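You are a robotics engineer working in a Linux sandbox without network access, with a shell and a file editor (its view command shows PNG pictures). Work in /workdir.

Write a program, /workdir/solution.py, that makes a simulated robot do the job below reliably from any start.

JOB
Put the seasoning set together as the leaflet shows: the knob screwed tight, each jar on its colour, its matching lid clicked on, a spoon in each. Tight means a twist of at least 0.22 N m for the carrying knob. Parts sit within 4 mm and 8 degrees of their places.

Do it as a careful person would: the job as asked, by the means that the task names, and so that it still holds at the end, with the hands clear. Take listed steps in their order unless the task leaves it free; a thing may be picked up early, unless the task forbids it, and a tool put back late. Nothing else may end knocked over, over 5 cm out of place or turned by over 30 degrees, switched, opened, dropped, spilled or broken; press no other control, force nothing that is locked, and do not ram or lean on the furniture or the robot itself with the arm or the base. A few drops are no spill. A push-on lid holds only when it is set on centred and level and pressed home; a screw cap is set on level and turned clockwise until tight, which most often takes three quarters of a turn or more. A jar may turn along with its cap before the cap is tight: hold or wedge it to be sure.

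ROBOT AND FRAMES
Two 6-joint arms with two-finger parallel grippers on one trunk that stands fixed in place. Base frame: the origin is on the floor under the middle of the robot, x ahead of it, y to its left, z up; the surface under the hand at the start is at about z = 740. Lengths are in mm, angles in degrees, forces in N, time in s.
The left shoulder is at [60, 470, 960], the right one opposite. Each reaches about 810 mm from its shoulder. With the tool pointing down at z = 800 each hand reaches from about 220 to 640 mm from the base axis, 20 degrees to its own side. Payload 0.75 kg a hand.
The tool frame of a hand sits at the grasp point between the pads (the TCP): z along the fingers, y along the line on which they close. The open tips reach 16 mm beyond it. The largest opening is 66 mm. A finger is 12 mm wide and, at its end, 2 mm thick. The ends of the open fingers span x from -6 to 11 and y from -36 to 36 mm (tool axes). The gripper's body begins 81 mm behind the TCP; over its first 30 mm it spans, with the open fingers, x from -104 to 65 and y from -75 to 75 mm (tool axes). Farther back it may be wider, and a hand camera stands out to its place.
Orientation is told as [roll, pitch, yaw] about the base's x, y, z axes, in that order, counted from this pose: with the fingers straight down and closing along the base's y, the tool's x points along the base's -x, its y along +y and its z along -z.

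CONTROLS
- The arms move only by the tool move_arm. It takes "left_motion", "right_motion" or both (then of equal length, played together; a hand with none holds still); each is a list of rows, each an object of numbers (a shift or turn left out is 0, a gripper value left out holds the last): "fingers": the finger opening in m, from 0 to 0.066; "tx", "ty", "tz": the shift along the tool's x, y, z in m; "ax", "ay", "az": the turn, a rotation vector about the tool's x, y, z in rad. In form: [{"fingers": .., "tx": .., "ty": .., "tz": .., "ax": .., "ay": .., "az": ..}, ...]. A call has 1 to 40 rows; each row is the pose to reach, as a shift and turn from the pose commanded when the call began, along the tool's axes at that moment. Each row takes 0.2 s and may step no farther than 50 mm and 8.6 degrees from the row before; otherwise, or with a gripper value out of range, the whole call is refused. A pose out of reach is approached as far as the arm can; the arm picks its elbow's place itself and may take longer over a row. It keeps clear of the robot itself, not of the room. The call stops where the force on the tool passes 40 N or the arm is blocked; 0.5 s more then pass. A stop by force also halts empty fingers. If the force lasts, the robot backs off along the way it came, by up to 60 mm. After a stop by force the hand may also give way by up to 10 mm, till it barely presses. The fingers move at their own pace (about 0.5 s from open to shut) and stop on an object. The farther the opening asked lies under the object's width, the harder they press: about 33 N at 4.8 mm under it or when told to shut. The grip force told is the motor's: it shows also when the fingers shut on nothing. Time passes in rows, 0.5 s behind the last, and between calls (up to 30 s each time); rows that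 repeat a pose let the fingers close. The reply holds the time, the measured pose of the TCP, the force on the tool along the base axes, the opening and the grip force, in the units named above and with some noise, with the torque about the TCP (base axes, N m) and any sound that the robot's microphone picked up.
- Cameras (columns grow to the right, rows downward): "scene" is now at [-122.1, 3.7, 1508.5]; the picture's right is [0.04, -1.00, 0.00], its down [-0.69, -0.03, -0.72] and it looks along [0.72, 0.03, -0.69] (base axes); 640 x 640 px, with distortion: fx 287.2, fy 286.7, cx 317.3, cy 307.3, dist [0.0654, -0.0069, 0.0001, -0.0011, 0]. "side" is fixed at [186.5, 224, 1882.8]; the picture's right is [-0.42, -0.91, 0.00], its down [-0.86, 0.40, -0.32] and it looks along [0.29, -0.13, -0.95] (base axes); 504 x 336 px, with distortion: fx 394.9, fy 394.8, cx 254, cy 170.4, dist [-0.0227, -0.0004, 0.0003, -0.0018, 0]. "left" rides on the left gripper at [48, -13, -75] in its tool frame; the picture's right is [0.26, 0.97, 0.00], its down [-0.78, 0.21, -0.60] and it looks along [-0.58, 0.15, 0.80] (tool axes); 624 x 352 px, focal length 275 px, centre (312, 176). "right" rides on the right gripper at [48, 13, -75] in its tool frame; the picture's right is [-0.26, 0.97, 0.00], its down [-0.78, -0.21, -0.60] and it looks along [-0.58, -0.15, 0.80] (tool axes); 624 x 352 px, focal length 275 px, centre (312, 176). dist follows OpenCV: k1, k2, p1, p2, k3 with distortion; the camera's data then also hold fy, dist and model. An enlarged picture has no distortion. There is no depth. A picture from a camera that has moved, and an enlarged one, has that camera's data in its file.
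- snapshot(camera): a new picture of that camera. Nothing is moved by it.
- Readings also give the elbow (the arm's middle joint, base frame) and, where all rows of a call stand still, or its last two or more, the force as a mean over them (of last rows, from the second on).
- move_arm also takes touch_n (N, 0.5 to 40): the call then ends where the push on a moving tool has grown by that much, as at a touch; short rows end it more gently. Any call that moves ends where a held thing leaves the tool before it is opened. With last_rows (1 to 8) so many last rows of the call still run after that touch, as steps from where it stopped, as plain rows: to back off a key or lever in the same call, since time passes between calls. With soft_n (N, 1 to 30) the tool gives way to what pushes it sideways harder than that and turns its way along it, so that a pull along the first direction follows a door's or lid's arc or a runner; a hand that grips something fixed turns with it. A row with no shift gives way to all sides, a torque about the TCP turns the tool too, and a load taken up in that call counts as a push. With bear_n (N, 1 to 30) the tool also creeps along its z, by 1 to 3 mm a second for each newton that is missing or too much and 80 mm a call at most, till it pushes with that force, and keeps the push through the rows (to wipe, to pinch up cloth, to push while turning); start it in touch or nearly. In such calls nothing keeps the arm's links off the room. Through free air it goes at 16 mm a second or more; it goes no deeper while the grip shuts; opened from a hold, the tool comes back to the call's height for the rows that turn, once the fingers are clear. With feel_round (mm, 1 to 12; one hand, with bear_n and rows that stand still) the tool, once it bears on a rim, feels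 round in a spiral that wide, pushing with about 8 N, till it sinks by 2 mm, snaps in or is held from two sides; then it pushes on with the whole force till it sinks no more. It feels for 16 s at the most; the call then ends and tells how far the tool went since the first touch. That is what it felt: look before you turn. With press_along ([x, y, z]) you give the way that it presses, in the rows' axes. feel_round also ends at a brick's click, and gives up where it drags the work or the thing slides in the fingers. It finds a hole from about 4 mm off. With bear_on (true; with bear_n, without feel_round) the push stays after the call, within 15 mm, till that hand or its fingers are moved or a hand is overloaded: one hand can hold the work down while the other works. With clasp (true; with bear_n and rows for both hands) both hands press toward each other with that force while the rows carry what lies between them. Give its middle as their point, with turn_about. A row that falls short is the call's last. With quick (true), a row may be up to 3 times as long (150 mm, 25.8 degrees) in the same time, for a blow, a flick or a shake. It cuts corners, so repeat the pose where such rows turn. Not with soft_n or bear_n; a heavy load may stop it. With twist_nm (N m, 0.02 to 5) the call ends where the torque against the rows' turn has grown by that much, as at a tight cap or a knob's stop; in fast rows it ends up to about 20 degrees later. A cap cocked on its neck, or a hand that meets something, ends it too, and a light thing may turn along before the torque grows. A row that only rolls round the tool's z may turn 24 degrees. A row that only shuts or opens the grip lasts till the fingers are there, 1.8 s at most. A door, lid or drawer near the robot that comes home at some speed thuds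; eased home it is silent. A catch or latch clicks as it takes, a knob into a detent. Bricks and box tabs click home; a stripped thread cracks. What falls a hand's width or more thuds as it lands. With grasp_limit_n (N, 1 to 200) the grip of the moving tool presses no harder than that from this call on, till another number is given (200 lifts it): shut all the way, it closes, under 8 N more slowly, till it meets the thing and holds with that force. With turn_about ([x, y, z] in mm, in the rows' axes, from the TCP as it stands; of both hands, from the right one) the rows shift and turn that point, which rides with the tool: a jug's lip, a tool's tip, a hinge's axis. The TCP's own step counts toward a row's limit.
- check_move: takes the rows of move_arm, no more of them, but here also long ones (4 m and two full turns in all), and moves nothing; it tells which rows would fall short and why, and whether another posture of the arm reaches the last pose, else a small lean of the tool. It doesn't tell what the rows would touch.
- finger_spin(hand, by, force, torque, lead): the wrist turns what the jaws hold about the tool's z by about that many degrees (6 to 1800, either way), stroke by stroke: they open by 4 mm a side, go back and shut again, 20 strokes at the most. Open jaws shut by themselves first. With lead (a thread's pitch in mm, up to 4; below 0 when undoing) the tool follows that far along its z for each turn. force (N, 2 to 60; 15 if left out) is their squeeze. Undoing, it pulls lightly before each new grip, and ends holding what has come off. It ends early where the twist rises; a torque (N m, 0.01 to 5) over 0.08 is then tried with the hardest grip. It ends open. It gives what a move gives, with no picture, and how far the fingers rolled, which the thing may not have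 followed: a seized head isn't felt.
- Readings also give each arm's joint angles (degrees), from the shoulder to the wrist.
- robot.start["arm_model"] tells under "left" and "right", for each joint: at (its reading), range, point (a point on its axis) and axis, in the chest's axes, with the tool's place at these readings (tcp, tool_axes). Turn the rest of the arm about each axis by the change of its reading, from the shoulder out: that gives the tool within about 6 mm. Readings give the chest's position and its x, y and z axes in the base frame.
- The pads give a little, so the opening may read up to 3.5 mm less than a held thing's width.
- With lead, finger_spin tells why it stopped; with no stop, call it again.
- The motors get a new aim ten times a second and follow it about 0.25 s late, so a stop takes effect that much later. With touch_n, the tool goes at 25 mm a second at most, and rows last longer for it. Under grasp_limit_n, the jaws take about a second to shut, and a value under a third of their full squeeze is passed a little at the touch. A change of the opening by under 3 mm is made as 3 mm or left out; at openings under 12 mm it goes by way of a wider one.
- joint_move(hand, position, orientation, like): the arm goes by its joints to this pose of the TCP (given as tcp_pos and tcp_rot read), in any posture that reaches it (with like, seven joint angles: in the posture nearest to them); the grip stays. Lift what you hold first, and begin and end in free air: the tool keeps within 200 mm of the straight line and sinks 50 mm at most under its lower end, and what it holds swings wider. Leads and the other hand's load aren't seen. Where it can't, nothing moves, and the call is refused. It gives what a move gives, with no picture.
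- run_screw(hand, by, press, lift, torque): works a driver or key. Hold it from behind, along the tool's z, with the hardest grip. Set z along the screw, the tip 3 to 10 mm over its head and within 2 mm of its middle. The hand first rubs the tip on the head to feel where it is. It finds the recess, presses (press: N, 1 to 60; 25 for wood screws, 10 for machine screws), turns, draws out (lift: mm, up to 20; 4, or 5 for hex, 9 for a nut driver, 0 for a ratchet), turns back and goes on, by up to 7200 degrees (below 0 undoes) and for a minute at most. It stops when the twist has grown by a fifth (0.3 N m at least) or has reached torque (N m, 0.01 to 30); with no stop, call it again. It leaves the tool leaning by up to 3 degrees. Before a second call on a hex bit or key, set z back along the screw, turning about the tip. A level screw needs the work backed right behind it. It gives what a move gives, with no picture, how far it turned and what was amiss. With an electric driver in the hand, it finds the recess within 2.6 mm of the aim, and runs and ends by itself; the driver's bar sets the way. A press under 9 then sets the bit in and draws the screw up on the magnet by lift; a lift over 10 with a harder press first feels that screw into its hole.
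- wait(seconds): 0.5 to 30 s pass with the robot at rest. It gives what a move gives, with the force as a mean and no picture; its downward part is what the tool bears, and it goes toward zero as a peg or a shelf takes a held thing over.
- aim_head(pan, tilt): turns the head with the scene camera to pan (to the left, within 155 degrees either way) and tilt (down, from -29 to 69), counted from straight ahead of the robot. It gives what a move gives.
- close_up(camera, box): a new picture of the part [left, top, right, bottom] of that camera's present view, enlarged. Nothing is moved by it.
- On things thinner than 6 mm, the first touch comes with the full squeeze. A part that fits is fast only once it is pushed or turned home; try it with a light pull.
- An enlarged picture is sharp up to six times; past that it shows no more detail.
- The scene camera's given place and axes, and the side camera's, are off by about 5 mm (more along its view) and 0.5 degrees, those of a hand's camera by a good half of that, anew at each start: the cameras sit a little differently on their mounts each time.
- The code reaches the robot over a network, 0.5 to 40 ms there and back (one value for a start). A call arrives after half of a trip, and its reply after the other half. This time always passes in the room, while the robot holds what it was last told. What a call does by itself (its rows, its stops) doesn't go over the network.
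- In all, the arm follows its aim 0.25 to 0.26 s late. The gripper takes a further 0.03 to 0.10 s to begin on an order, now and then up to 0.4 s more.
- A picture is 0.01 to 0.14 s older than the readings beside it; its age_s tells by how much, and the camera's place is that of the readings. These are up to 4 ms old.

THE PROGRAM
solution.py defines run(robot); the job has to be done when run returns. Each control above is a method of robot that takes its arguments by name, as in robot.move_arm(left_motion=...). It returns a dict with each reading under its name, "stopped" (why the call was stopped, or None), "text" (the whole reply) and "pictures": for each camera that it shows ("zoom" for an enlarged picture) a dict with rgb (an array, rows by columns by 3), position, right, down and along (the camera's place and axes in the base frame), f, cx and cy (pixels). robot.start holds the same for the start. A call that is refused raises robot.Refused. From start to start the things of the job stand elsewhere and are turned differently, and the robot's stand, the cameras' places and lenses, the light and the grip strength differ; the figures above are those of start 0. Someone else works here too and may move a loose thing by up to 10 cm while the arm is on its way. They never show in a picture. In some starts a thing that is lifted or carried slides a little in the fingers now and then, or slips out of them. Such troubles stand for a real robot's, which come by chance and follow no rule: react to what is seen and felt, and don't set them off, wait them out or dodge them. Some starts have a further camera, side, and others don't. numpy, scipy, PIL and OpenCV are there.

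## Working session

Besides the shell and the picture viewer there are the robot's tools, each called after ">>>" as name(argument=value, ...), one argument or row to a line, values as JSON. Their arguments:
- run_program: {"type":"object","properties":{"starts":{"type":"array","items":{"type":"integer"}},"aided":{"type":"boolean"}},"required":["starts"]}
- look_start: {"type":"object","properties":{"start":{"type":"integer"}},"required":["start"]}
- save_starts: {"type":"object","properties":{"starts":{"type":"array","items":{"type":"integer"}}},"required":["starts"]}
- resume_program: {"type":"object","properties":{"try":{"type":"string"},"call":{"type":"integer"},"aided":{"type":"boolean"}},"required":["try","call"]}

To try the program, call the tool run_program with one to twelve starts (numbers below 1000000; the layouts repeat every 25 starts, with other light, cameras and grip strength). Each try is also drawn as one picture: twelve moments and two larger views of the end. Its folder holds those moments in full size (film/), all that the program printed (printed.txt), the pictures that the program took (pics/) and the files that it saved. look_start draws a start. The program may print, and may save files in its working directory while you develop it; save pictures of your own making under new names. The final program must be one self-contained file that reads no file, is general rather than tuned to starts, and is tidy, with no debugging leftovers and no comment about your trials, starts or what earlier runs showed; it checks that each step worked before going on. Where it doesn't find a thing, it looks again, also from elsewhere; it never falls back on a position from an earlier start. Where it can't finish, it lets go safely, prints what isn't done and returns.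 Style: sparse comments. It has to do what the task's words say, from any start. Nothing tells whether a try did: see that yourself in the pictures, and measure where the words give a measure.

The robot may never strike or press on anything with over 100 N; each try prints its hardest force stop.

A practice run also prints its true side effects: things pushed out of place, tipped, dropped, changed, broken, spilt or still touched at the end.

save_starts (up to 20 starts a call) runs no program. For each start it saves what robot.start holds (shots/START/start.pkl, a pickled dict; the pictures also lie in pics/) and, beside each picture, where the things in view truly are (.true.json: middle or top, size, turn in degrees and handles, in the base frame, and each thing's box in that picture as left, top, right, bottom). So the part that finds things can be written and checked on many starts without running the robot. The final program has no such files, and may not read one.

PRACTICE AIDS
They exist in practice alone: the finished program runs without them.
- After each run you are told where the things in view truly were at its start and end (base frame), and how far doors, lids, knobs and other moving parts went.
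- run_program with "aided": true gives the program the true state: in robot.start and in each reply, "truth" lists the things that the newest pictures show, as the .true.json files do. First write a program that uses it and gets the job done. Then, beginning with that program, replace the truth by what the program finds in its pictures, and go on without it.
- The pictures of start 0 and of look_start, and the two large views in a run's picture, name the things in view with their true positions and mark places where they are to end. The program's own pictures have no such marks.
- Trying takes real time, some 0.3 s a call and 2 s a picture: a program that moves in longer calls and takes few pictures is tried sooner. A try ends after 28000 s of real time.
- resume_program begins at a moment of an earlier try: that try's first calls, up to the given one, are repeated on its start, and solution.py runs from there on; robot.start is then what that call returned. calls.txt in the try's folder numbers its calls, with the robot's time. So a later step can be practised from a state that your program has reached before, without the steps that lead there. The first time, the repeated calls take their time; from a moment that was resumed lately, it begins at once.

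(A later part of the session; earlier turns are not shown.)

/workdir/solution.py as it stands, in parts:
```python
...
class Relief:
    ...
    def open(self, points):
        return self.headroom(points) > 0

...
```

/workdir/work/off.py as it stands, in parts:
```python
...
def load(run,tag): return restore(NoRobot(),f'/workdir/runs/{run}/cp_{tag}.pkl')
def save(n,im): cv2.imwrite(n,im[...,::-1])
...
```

>>> run_program(
  starts=[200,202,206,212,215,218],
)

```text
start 200: the program ran to its end; ended at 1375 s after 889 calls; force stops 0; side effects: none; picture: runs/080_start200/film.png
truly, at the start (base frame, mm): seasoning stand base middle [511.0, -15.0, 815.0], turned -89.0 degrees; short spacer middle [308.0, -146.0, 751.0], turned -127.0 degrees; jar guard middle [517.0, 187.0, 754.0], turned -4.0 degrees; long spacer middle [343.0, -76.0, 775.0], turned 94.0 degrees; red spoon jar middle [432.0, -365.0, 775.0], turned 132.0 degrees; stopper spoon middle [563.0, 540.0, 755.0], turned -12.0 degrees; yellow spoon jar middle [343.0, 2.0, 775.0], turned 177.0 degrees; stopper spoon middle [420.0, 459.0, 756.0], turned 104.0 degrees; green spoon jar middle [683.0, -83.0, 775.0], turned -24.0 degrees; stopper spoon middle [633.0, 348.0, 756.0], turned -24.0 degrees; blue spoon jar middle [622.0, -203.0, 775.0], turned -167.0 degrees; stopper spoon middle [675.0, 294.0, 755.0], turned -111.0 degrees; carrying knob middle [375.0, 78.0, 756.0], turned -19.0 degrees; red jar lid middle [525.0, -178.0, 747.0], turned 104.0 degrees; yellow jar lid middle [331.0, -388.0, 747.0], turned -106.0 degrees; green jar lid middle [637.0, -342.0, 747.0], turned 119.0 degrees
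truly, at the end (base frame, mm): seasoning stand base middle [400.0, -111.0, 815.0], turned -92.0 degrees; short spacer middle [400.0, -112.0, 769.0], turned -128.0 degrees; jar guard middle [400.0, -111.0, 794.0], turned -92.0 degrees; long spacer middle [400.0, -112.0, 843.0], turned 75.0 degrees; red spoon jar middle [358.0, -65.0, 788.0], turned 99.0 degrees; stopper spoon middle [358.0, -152.0, 813.0], turned -64.0 degrees; yellow spoon jar middle [357.0, -151.0, 788.0], turned 166.0 degrees; stopper spoon middle [359.0, -66.0, 813.0], turned 93.0 degrees; green spoon jar middle [441.0, -156.0, 788.0], turned -47.0 degrees; stopper spoon middle [440.0, -155.0, 813.0], turned -141.0 degrees; blue spoon jar middle [444.0, -69.0, 788.0], turned 2.0 degrees; stopper spoon middle [444.0, -69.0, 813.0], turned -32.0 degrees; carrying knob middle [400.0, -111.0, 894.0], turned -42.0 degrees; red jar lid middle [358.0, -65.0, 821.0], turned -121.0 degrees; yellow jar lid middle [357.0, -151.0, 821.0], turned -79.0 degrees; green jar lid middle [441.0, -156.0, 821.0], turned -170.0 degrees
Trouble with spoon in the green jar: there is no good way to take the spoon.
Trouble with spoon in the green jar: there is no good way to take the spoon.
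The set is assembled.

start 202: the program ran to its end; ended at 1378 s after 864 calls; force stops 1, the hardest at 40 N; side effects: none; picture: runs/080_start202/film.png
truly, at the start (base frame, mm): seasoning stand base middle [524.0, 28.0, 815.0], turned 85.0 degrees; short spacer middle [359.0, 131.0, 751.0], turned 134.0 degrees; jar guard middle [474.0, 301.0, 754.0], turned -90.0 degrees; long spacer middle [617.0, 330.0, 775.0], turned -145.0 degrees; red spoon jar middle [519.0, -160.0, 775.0], turned -54.0 degrees; stopper spoon middle [373.0, 441.0, 786.0], turned 121.0 degrees; yellow spoon jar middle [362.0, -178.0, 775.0], turned -22.0 degrees; stopper spoon middle [364.0, 489.0, 755.0], turned -170.0 degrees; green spoon jar middle [631.0, -276.0, 775.0], turned -104.0 degrees; stopper spoon middle [551.0, 171.0, 755.0], turned -10.0 degrees; blue spoon jar middle [361.0, -346.0, 775.0], turned -176.0 degrees; stopper spoon middle [353.0, 377.0, 755.0], turned 83.0 degrees; carrying knob middle [294.0, 130.0, 756.0], turned -174.0 degrees; red jar lid middle [292.0, -2.0, 747.0], turned 179.0 degrees; yellow jar lid middle [481.0, -313.0, 747.0], turned -86.0 degrees; green jar lid middle [387.0, -82.0, 747.0], turned -103.0 degrees
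truly, at the end (base frame, mm): seasoning stand base middle [389.0, -129.0, 815.0], turned 135.0 degrees; short spacer middle [389.0, -129.0, 769.0], turned 18.0 degrees; jar guard middle [389.0, -130.0, 794.0], turned 134.0 degrees; long spacer middle [389.0, -129.0, 843.0], turned 101.0 degrees; red spoon jar middle [450.0, -130.0, 788.0], turned 58.0 degrees; stopper spoon middle [388.0, -68.0, 813.0], turned -81.0 degrees; yellow spoon jar middle [388.0, -68.0, 788.0], turned -103.0 degrees; stopper spoon middle [327.0, -130.0, 813.0], turned -58.0 degrees; green spoon jar middle [327.0, -129.0, 788.0], turned -81.0 degrees; stopper spoon middle [387.0, -189.0, 813.0], turned 59.0 degrees; blue spoon jar middle [388.0, -189.0, 788.0], turned -138.0 degrees; stopper spoon middle [449.0, -130.0, 813.0], turned 22.0 degrees; carrying knob middle [389.0, -129.0, 894.0], turned -137.0 degrees; red jar lid middle [450.0, -130.0, 821.0], turned 14.0 degrees; yellow jar lid middle [388.0, -68.0, 821.0], turned 26.0 degrees; green jar lid middle [327.0, -129.0, 821.0], turned 41.0 degrees
Trouble with spoon in the yellow jar: the spoon cannot be put down as it is held.
The set is assembled.

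start 206: the program ran to its end; ended at 1342 s after 832 calls; force stops 0; side effects: none; picture: runs/080_start206/film.png
truly, at the start (base frame, mm): seasoning stand base middle [386.0, 18.0, 815.0], turned -99.0 degrees; short spacer middle [302.0, 465.0, 751.0], turned -164.0 degrees; jar guard middle [434.0, 223.0, 754.0], turned -92.0 degrees; long spacer middle [262.0, -26.0, 775.0], turned -119.0 degrees; red spoon jar middle [563.0, -56.0, 775.0], turned -53.0 degrees; stopper spoon middle [619.0, 374.0, 756.0], turned 32.0 degrees; yellow spoon jar middle [359.0, -125.0, 775.0], turned -168.0 degrees; stopper spoon middle [400.0, 481.0, 755.0], turned -115.0 degrees; green spoon jar middle [210.0, -210.0, 775.0], turned -173.0 degrees; stopper spoon middle [578.0, 267.0, 756.0], turned -161.0 degrees; blue spoon jar middle [422.0, -259.0, 775.0], turned -114.0 degrees; stopper spoon middle [489.0, 465.0, 756.0], turned 81.0 degrees; carrying knob middle [510.0, -130.0, 756.0], turned 150.0 degrees; red jar lid middle [307.0, -264.0, 747.0], turned -65.0 degrees; yellow jar lid middle [393.0, -354.0, 747.0], turned -2.0 degrees; green jar lid middle [294.0, -384.0, 747.0], turned -95.0 degrees
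truly, at the end (base frame, mm): seasoning stand base middle [374.0, -92.0, 815.0], turned -135.0 degrees; jar guard middle [374.0, -91.0, 794.0], turned 133.0 degrees; long spacer middle [374.0, -91.0, 843.0], turned -143.0 degrees; red spoon jar middle [376.0, -31.0, 788.0], turned -120.0 degrees; stopper spoon middle [373.0, -151.0, 813.0], turned 79.0 degrees; yellow spoon jar middle [314.0, -90.0, 788.0], turned 162.0 degrees; stopper spoon middle [376.0, -31.0, 813.0], turned 52.0 degrees; green spoon jar middle [373.0, -151.0, 788.0], turned 54.0 degrees; stopper spoon middle [435.0, -92.0, 813.0], turned -27.0 degrees; blue spoon jar middle [435.0, -92.0, 788.0], turned 13.0 degrees; stopper spoon middle [313.0, -89.0, 813.0], turned -65.0 degrees; carrying knob middle [374.0, -92.0, 894.0], turned 91.0 degrees; red jar lid middle [376.0, -31.0, 821.0], turned 54.0 degrees; yellow jar lid middle [314.0, -90.0, 821.0], turned 6.0 degrees; green jar lid middle [373.0, -151.0, 821.0], turned -156.0 degrees; blue jar lid middle [435.0, -92.0, 821.0], turned -16.0 degrees
Trouble with spoon in the blue jar: the left arm did not get through: stopped in row 3 (left hand): the held thing left the tool; the commanded pose is now the measured one.
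The set is assembled.

start 212: the program ran to its end; ended at 1438 s after 867 calls; force stops 0; side effects: none; picture: runs/080_start212/film.png
truly, at the start (base frame, mm): seasoning stand base middle [567.0, -78.0, 815.0], turned -100.0 degrees; short spacer middle [358.0, 165.0, 748.0], turned 89.0 degrees; jar guard middle [493.0, 126.0, 754.0], turned -89.0 degrees; long spacer middle [638.0, 137.0, 775.0], turned -12.0 degrees; red spoon jar middle [346.0, -216.0, 775.0], turned -58.0 degrees; stopper spoon middle [593.0, 307.0, 756.0], turned -169.0 degrees; yellow spoon jar middle [522.0, -224.0, 775.0], turned 111.0 degrees; stopper spoon middle [307.0, 233.0, 755.0], turned 35.0 degrees; green spoon jar middle [444.0, -328.0, 775.0], turned 65.0 degrees; stopper spoon middle [415.0, 322.0, 756.0], turned 90.0 degrees; blue spoon jar middle [628.0, -287.0, 775.0], turned -151.0 degrees; stopper spoon middle [325.0, 344.0, 755.0], turned 62.0 degrees; carrying knob middle [395.0, -114.0, 756.0], turned -171.0 degrees; red jar lid middle [472.0, -491.0, 747.0], turned 0.0 degrees; yellow jar lid middle [252.0, -97.0, 747.0], turned -61.0 degrees; green jar lid middle [532.0, -399.0, 747.0], turned -80.0 degrees
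truly, at the end (base frame, mm): seasoning stand base middle [384.0, -111.0, 815.0], turned -135.0 degrees; jar guard middle [384.0, -110.0, 794.0], turned -135.0 degrees; long spacer middle [383.0, -110.0, 843.0], turned -91.0 degrees; red spoon jar middle [383.0, -50.0, 788.0], turned -162.0 degrees; stopper spoon middle [442.0, -109.0, 813.0], turned -54.0 degrees; yellow spoon jar middle [323.0, -110.0, 788.0], turned 112.0 degrees; stopper spoon middle [322.0, -110.0, 813.0], turned 26.0 degrees; green spoon jar middle [384.0, -171.0, 788.0], turned 104.0 degrees; stopper spoon middle [385.0, -170.0, 813.0], turned 11.0 degrees; blue spoon jar middle [443.0, -110.0, 788.0], turned -23.0 degrees; stopper spoon middle [382.0, -50.0, 813.0], turned 79.0 degrees; carrying knob middle [384.0, -111.0, 894.0], turned -178.0 degrees; red jar lid middle [383.0, -50.0, 821.0], turned 143.0 degrees; yellow jar lid middle [323.0, -110.0, 821.0], turned 136.0 degrees; green jar lid middle [384.0, -171.0, 821.0], turned -124.0 degrees; blue jar lid middle [443.0, -110.0, 821.0], turned 117.0 degrees
Trouble with finding the stand: the things do not look right from the right hand.
Trouble with spoon in the blue jar: the fingers missed the spoon.
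The set is assembled.

start 215: the program ran to its end; ended at 1786 s after 1008 calls; force stops 0; side effects: none; picture: runs/080_start215/film.png
truly, at the start (base frame, mm): seasoning stand base middle [529.0, -40.0, 815.0], turned -169.0 degrees; short spacer middle [261.0, 117.0, 748.0], turned -97.0 degrees; jar guard middle [495.0, 175.0, 754.0], turned -87.0 degrees; long spacer middle [498.0, 430.0, 775.0], turned 38.0 degrees; red spoon jar middle [551.0, -193.0, 775.0], turned -93.0 degrees; stopper spoon middle [360.0, 233.0, 755.0], turned -28.0 degrees; yellow spoon jar middle [638.0, -214.0, 775.0], turned 143.0 degrees; stopper spoon middle [628.0, 339.0, 755.0], turned 51.0 degrees; green spoon jar middle [546.0, -313.0, 775.0], turned -75.0 degrees; stopper spoon middle [630.0, 90.0, 755.0], turned -86.0 degrees; blue spoon jar middle [407.0, -324.0, 775.0], turned -90.0 degrees; stopper spoon middle [584.0, 322.0, 755.0], turned 18.0 degrees; carrying knob middle [306.0, -60.0, 756.0], turned -157.0 degrees; red jar lid middle [331.0, -183.0, 747.0], turned 16.0 degrees; yellow jar lid middle [298.0, -340.0, 747.0], turned -52.0 degrees; green jar lid middle [370.0, -467.0, 747.0], turned 62.0 degrees
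truly, at the end (base frame, mm): seasoning stand base middle [372.0, -106.0, 815.0], turned -137.0 degrees; short spacer middle [371.0, -106.0, 769.0], turned -154.0 degrees; jar guard middle [371.0, -106.0, 794.0], turned -139.0 degrees; long spacer middle [372.0, -106.0, 843.0], turned -41.0 degrees; red spoon jar middle [375.0, -45.0, 788.0], turned 174.0 degrees; stopper spoon middle [376.0, -45.0, 813.0], turned 8.0 degrees; yellow spoon jar middle [311.0, -104.0, 788.0], turned 170.0 degrees; stopper spoon middle [368.0, -167.0, 813.0], turned 85.0 degrees; green spoon jar middle [369.0, -166.0, 788.0], turned -32.0 degrees; stopper spoon middle [432.0, -109.0, 813.0], turned -89.0 degrees; blue spoon jar middle [432.0, -110.0, 788.0], turned 35.0 degrees; stopper spoon middle [311.0, -105.0, 813.0], turned -112.0 degrees; carrying knob middle [372.0, -106.0, 894.0], turned 169.0 degrees; red jar lid middle [375.0, -45.0, 821.0], turned -91.0 degrees; yellow jar lid middle [311.0, -104.0, 821.0], turned 43.0 degrees; green jar lid middle [369.0, -166.0, 821.0], turned 103.0 degrees
Trouble with short spacer: the short spacer is not where it seemed to be.
Trouble with short spacer: the short spacer is not where it seemed to be.
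Trouble with short spacer: the short spacer is not where it seemed to be.
Trouble with short spacer: the short spacer is not where it seemed to be.
The set is assembled.

start 218: the program ran to its end; ended at 1385 s after 871 calls; force stops 0; side effects: none; picture: runs/080_start218/film.png
truly, at the start (base frame, mm): seasoning stand base middle [593.0, -99.0, 815.0], turned 179.0 degrees; short spacer middle [494.0, 356.0, 751.0], turned 81.0 degrees; jar guard middle [567.0, 109.0, 754.0], turned 177.0 degrees; long spacer middle [312.0, 10.0, 775.0], turned 36.0 degrees; red spoon jar middle [746.0, -346.0, 775.0], turned 33.0 degrees; stopper spoon middle [588.0, 380.0, 755.0], turned 85.0 degrees; yellow spoon jar middle [385.0, -56.0, 775.0], turned 96.0 degrees; stopper spoon middle [380.0, 236.0, 755.0], turned -154.0 degrees; green spoon jar middle [530.0, -373.0, 775.0], turned -123.0 degrees; stopper spoon middle [433.0, 124.0, 755.0], turned -83.0 degrees; blue spoon jar middle [687.0, -460.0, 775.0], turned -128.0 degrees; stopper spoon middle [317.0, 302.0, 756.0], turned 144.0 degrees; carrying knob middle [453.0, -210.0, 756.0], turned 140.0 degrees; red jar lid middle [556.0, -239.0, 747.0], turned 108.0 degrees; yellow jar lid middle [334.0, -333.0, 747.0], turned 25.0 degrees; green jar lid middle [372.0, -145.0, 747.0], turned -174.0 degrees
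truly, at the end (base frame, mm): seasoning stand base middle [386.0, -118.0, 815.0], turned 177.0 degrees; short spacer middle [386.0, -118.0, 769.0], turned 179.0 degrees; jar guard middle [386.0, -119.0, 794.0], turned 176.0 degrees; long spacer middle [386.0, -117.0, 843.0], turned 15.0 degrees; red spoon jar middle [431.0, -77.0, 788.0], turned -45.0 degrees; stopper spoon middle [346.0, -72.0, 813.0], turned 17.0 degrees; yellow spoon jar middle [346.0, -72.0, 788.0], turned 34.0 degrees; stopper spoon middle [432.0, -77.0, 813.0], turned -32.0 degrees; green spoon jar middle [341.0, -158.0, 788.0], turned -87.0 degrees; stopper spoon middle [341.0, -158.0, 813.0], turned -46.0 degrees; blue spoon jar middle [426.0, -163.0, 788.0], turned -45.0 degrees; stopper spoon middle [427.0, -162.0, 813.0], turned 87.0 degrees; carrying knob middle [386.0, -118.0, 894.0], turned 83.0 degrees; red jar lid middle [431.0, -77.0, 821.0], turned -84.0 degrees; yellow jar lid middle [346.0, -72.0, 821.0], turned 81.0 degrees; green jar lid middle [341.0, -158.0, 821.0], turned -164.0 degrees
Trouble with spoon in the red jar: the spoon is held up on its way in.
The set is assembled.
```

```bash
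cd /workdir && cmp solution.py work/final_1930.py && for r in runs/079_* runs/080_*; do cmp $r/solution.py solution.py; done; python3 - <<'E'
import glob,os
from PIL import Image, ImageDraw
runs=sorted(glob.glob('runs/079_*')+glob.glob('runs/080_*'))
W,H=468,264
sheet=Image.new('RGB',(W*3,H*4))
for i,r in enumerate(runs):
    fs=sorted(glob.glob(r+'/pics/*right.png'),key=lambda p:int(os.path.basename(p).split('_')[0]))
    im=Image.open(fs[-1]).convert('RGB').resize((W,H)).rotate(180)
    ImageDraw.Draw(im).text((3,3),r,fill=(255,0,255)); sheet.paste(im,((i%3)*W,(i//3)*H))
sheet.save('/tmp/s1.png')
E
grep joint_move runs/080_start202/calls.txt | tr '\n' ';'; echo; grep joint_move runs/080_start218/calls.txt | tr '\n' ';'; ls runs/080_start202/film; grep -n "open(\|print(\|truth\|pickle\|import " solution.py
```

```text
1 1.1 s joint_move;3 5.4 s joint_move;369 585.6 s joint_move;710 1117.9 s joint_move;
1 1.1 s joint_move;3 4.8 s joint_move;347 524.6 s joint_move;00_0s.png
01_60s.png
02_108s.png
03_167s.png
04_238s.png
05_340s.png
06_424s.png
07_594s.png
08_823s.png
09_1026s.png
10_1202s.png
11_1378s.png
2:import collections
3:import contextlib
4:import functools
5:import itertools
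7:import cv2
8:import numpy as np
9:from scipy.optimize import least_squares
10:from scipy.spatial import ConvexHull, cKDTree
11:from scipy.spatial.transform import Rotation
1138:    def open(self, points):
1202:            if relief.open(points).all() or level >= 1100:
1251:        poses = poses[self.relief(arm=arm.other).open(arm.outline(poses, WIDE))]
1362:        near = near[self.relief(arm=arm.other).open(arm.outline(near, WIDE))]
2395:                print(f'Trouble with {name}: {mishap}.')
2413:    print('The set is assembled.' if done else f'Not done: {", ".join(n for n, _ in job.steps()) or "the last check"}.')
```

View /tmp/s1.png

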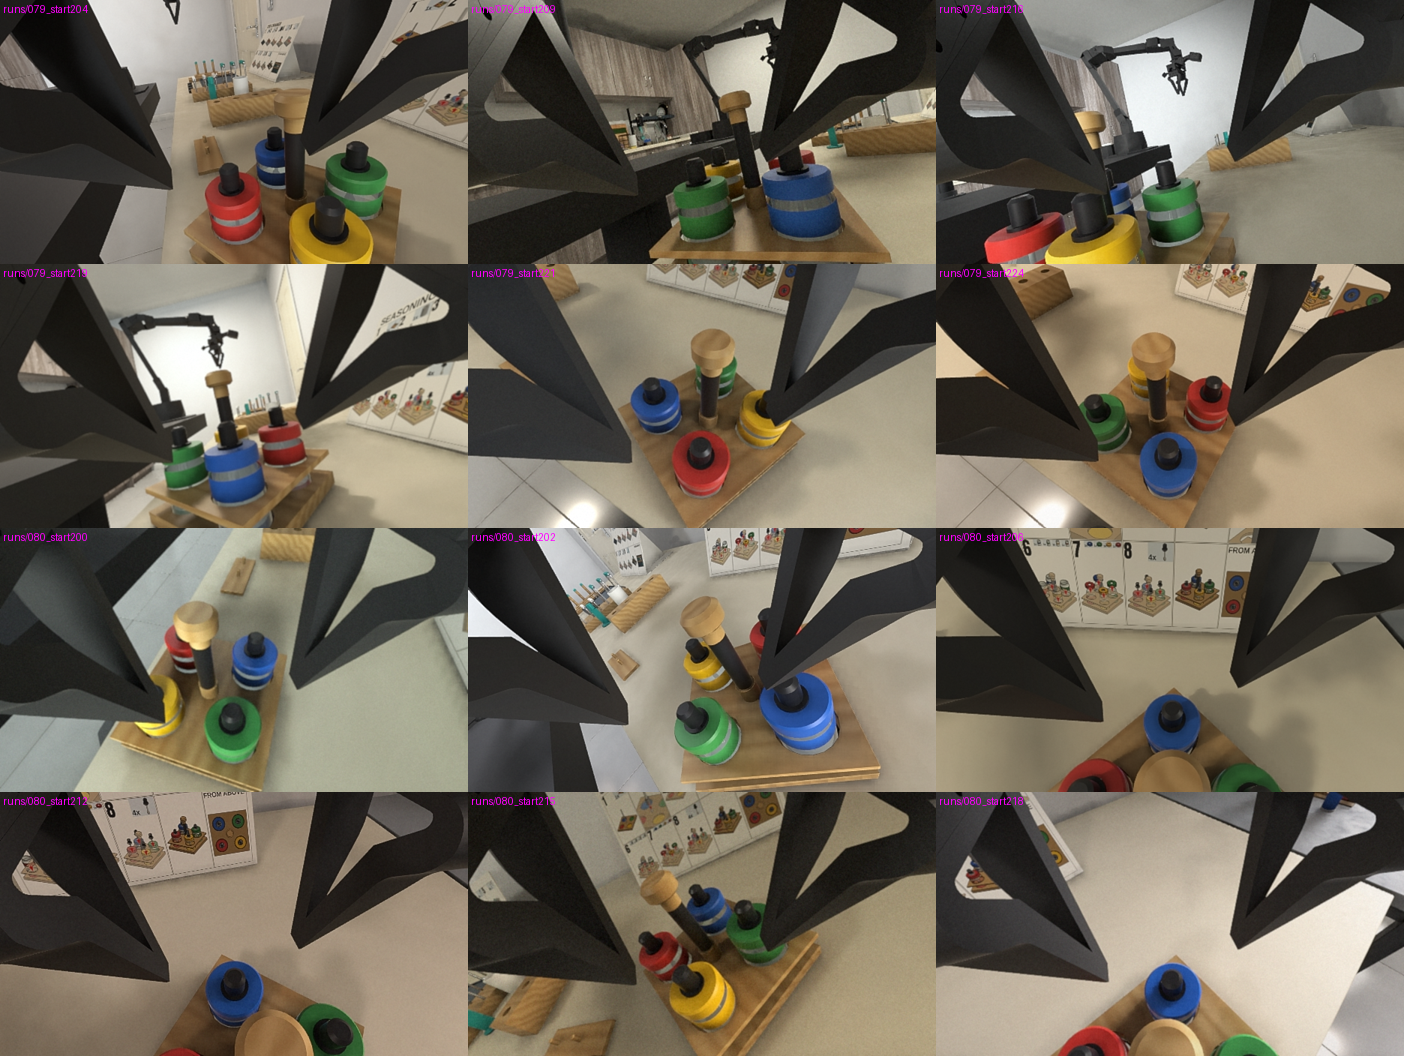

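```bash
cd /workdir && sed -n 688,714p runs/080_start202/calls.txt | tr '\n' ';'; python3 - <<'E'
import glob,os,json
from PIL import Image, ImageDraw
r='runs/080_start202'
calls=[l.split() for l in open(r+'/calls.txt')]
shots=[int(c[0]) for c in calls if c[-1] in('snapshot','close_up')]
fs=sorted([f for f in glob.glob(r+'/pics/*.png') if not os.path.basename(f).startswith('000')],key=lambda p:int(os.path.basename(p).split('_')[0]))
print(len(shots),len(fs))
sel=[(c,f) for c,f in zip(shots,fs) if 685<=c<=716][:12]
W,H=468,264
sheet=Image.new('RGB',(W*3,H*((len(sel)+2)//3)))
for i,(c,f) in enumerate(sel):
    im=Image.open(f).convert('RGB'); s=min(W/im.width,H/im.height); im=im.resize((int(im.width*s),int(im.height*s)))
    j=json.load(open(f[:-4]+'.json'))
    ImageDraw.Draw(im).text((3,3),f'call {c} '+os.path.basename(f)+str([round(v) for v in j['position']]),fill=(255,0,255)); sheet.paste(im,((i%3)*W,(i//3)*H))
sheet.save('/tmp/s1.png')
E
```

```text
688 1083.3 s close_up;689 1083.4 s close_up;690 1083.4 s close_up;691 1083.4 s close_up;692 1095.4 s move_arm;693 1095.4 s snapshot;694 1099.1 s move_arm;695 1099.1 s snapshot;696 1106.3 s move_arm;697 1106.3 s snapshot;698 1108.1 s move_arm;699 1108.1 s snapshot;700 1109.4 s move_arm;701 1110.3 s move_arm;702 1111.0 s move_arm;703 1111.9 s move_arm;704 1112.8 s move_arm;705 1113.7 s move_arm;706 1114.4 s move_arm;707 1115.5 s move_arm;708 1115.5 s snapshot;709 1117.2 s move_arm;710 1117.9 s joint_move;711 1126.5 s move_arm;712 1132.2 s move_arm;713 1132.2 s snapshot;714 1133.8 s move_arm;270 270
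```

View /tmp/s1.png

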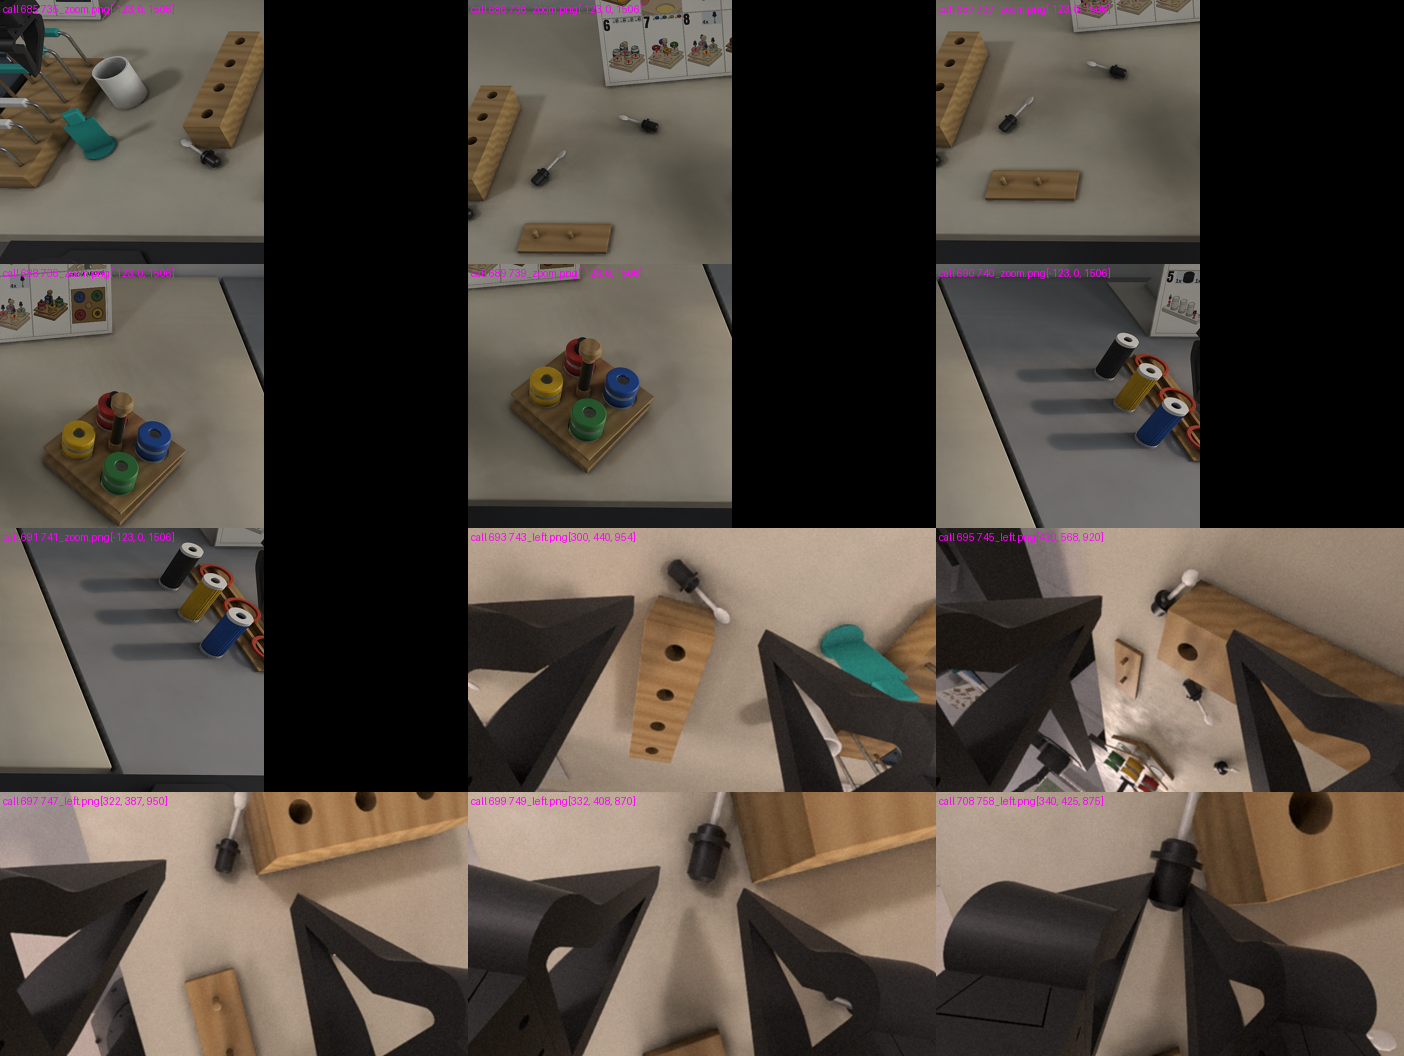

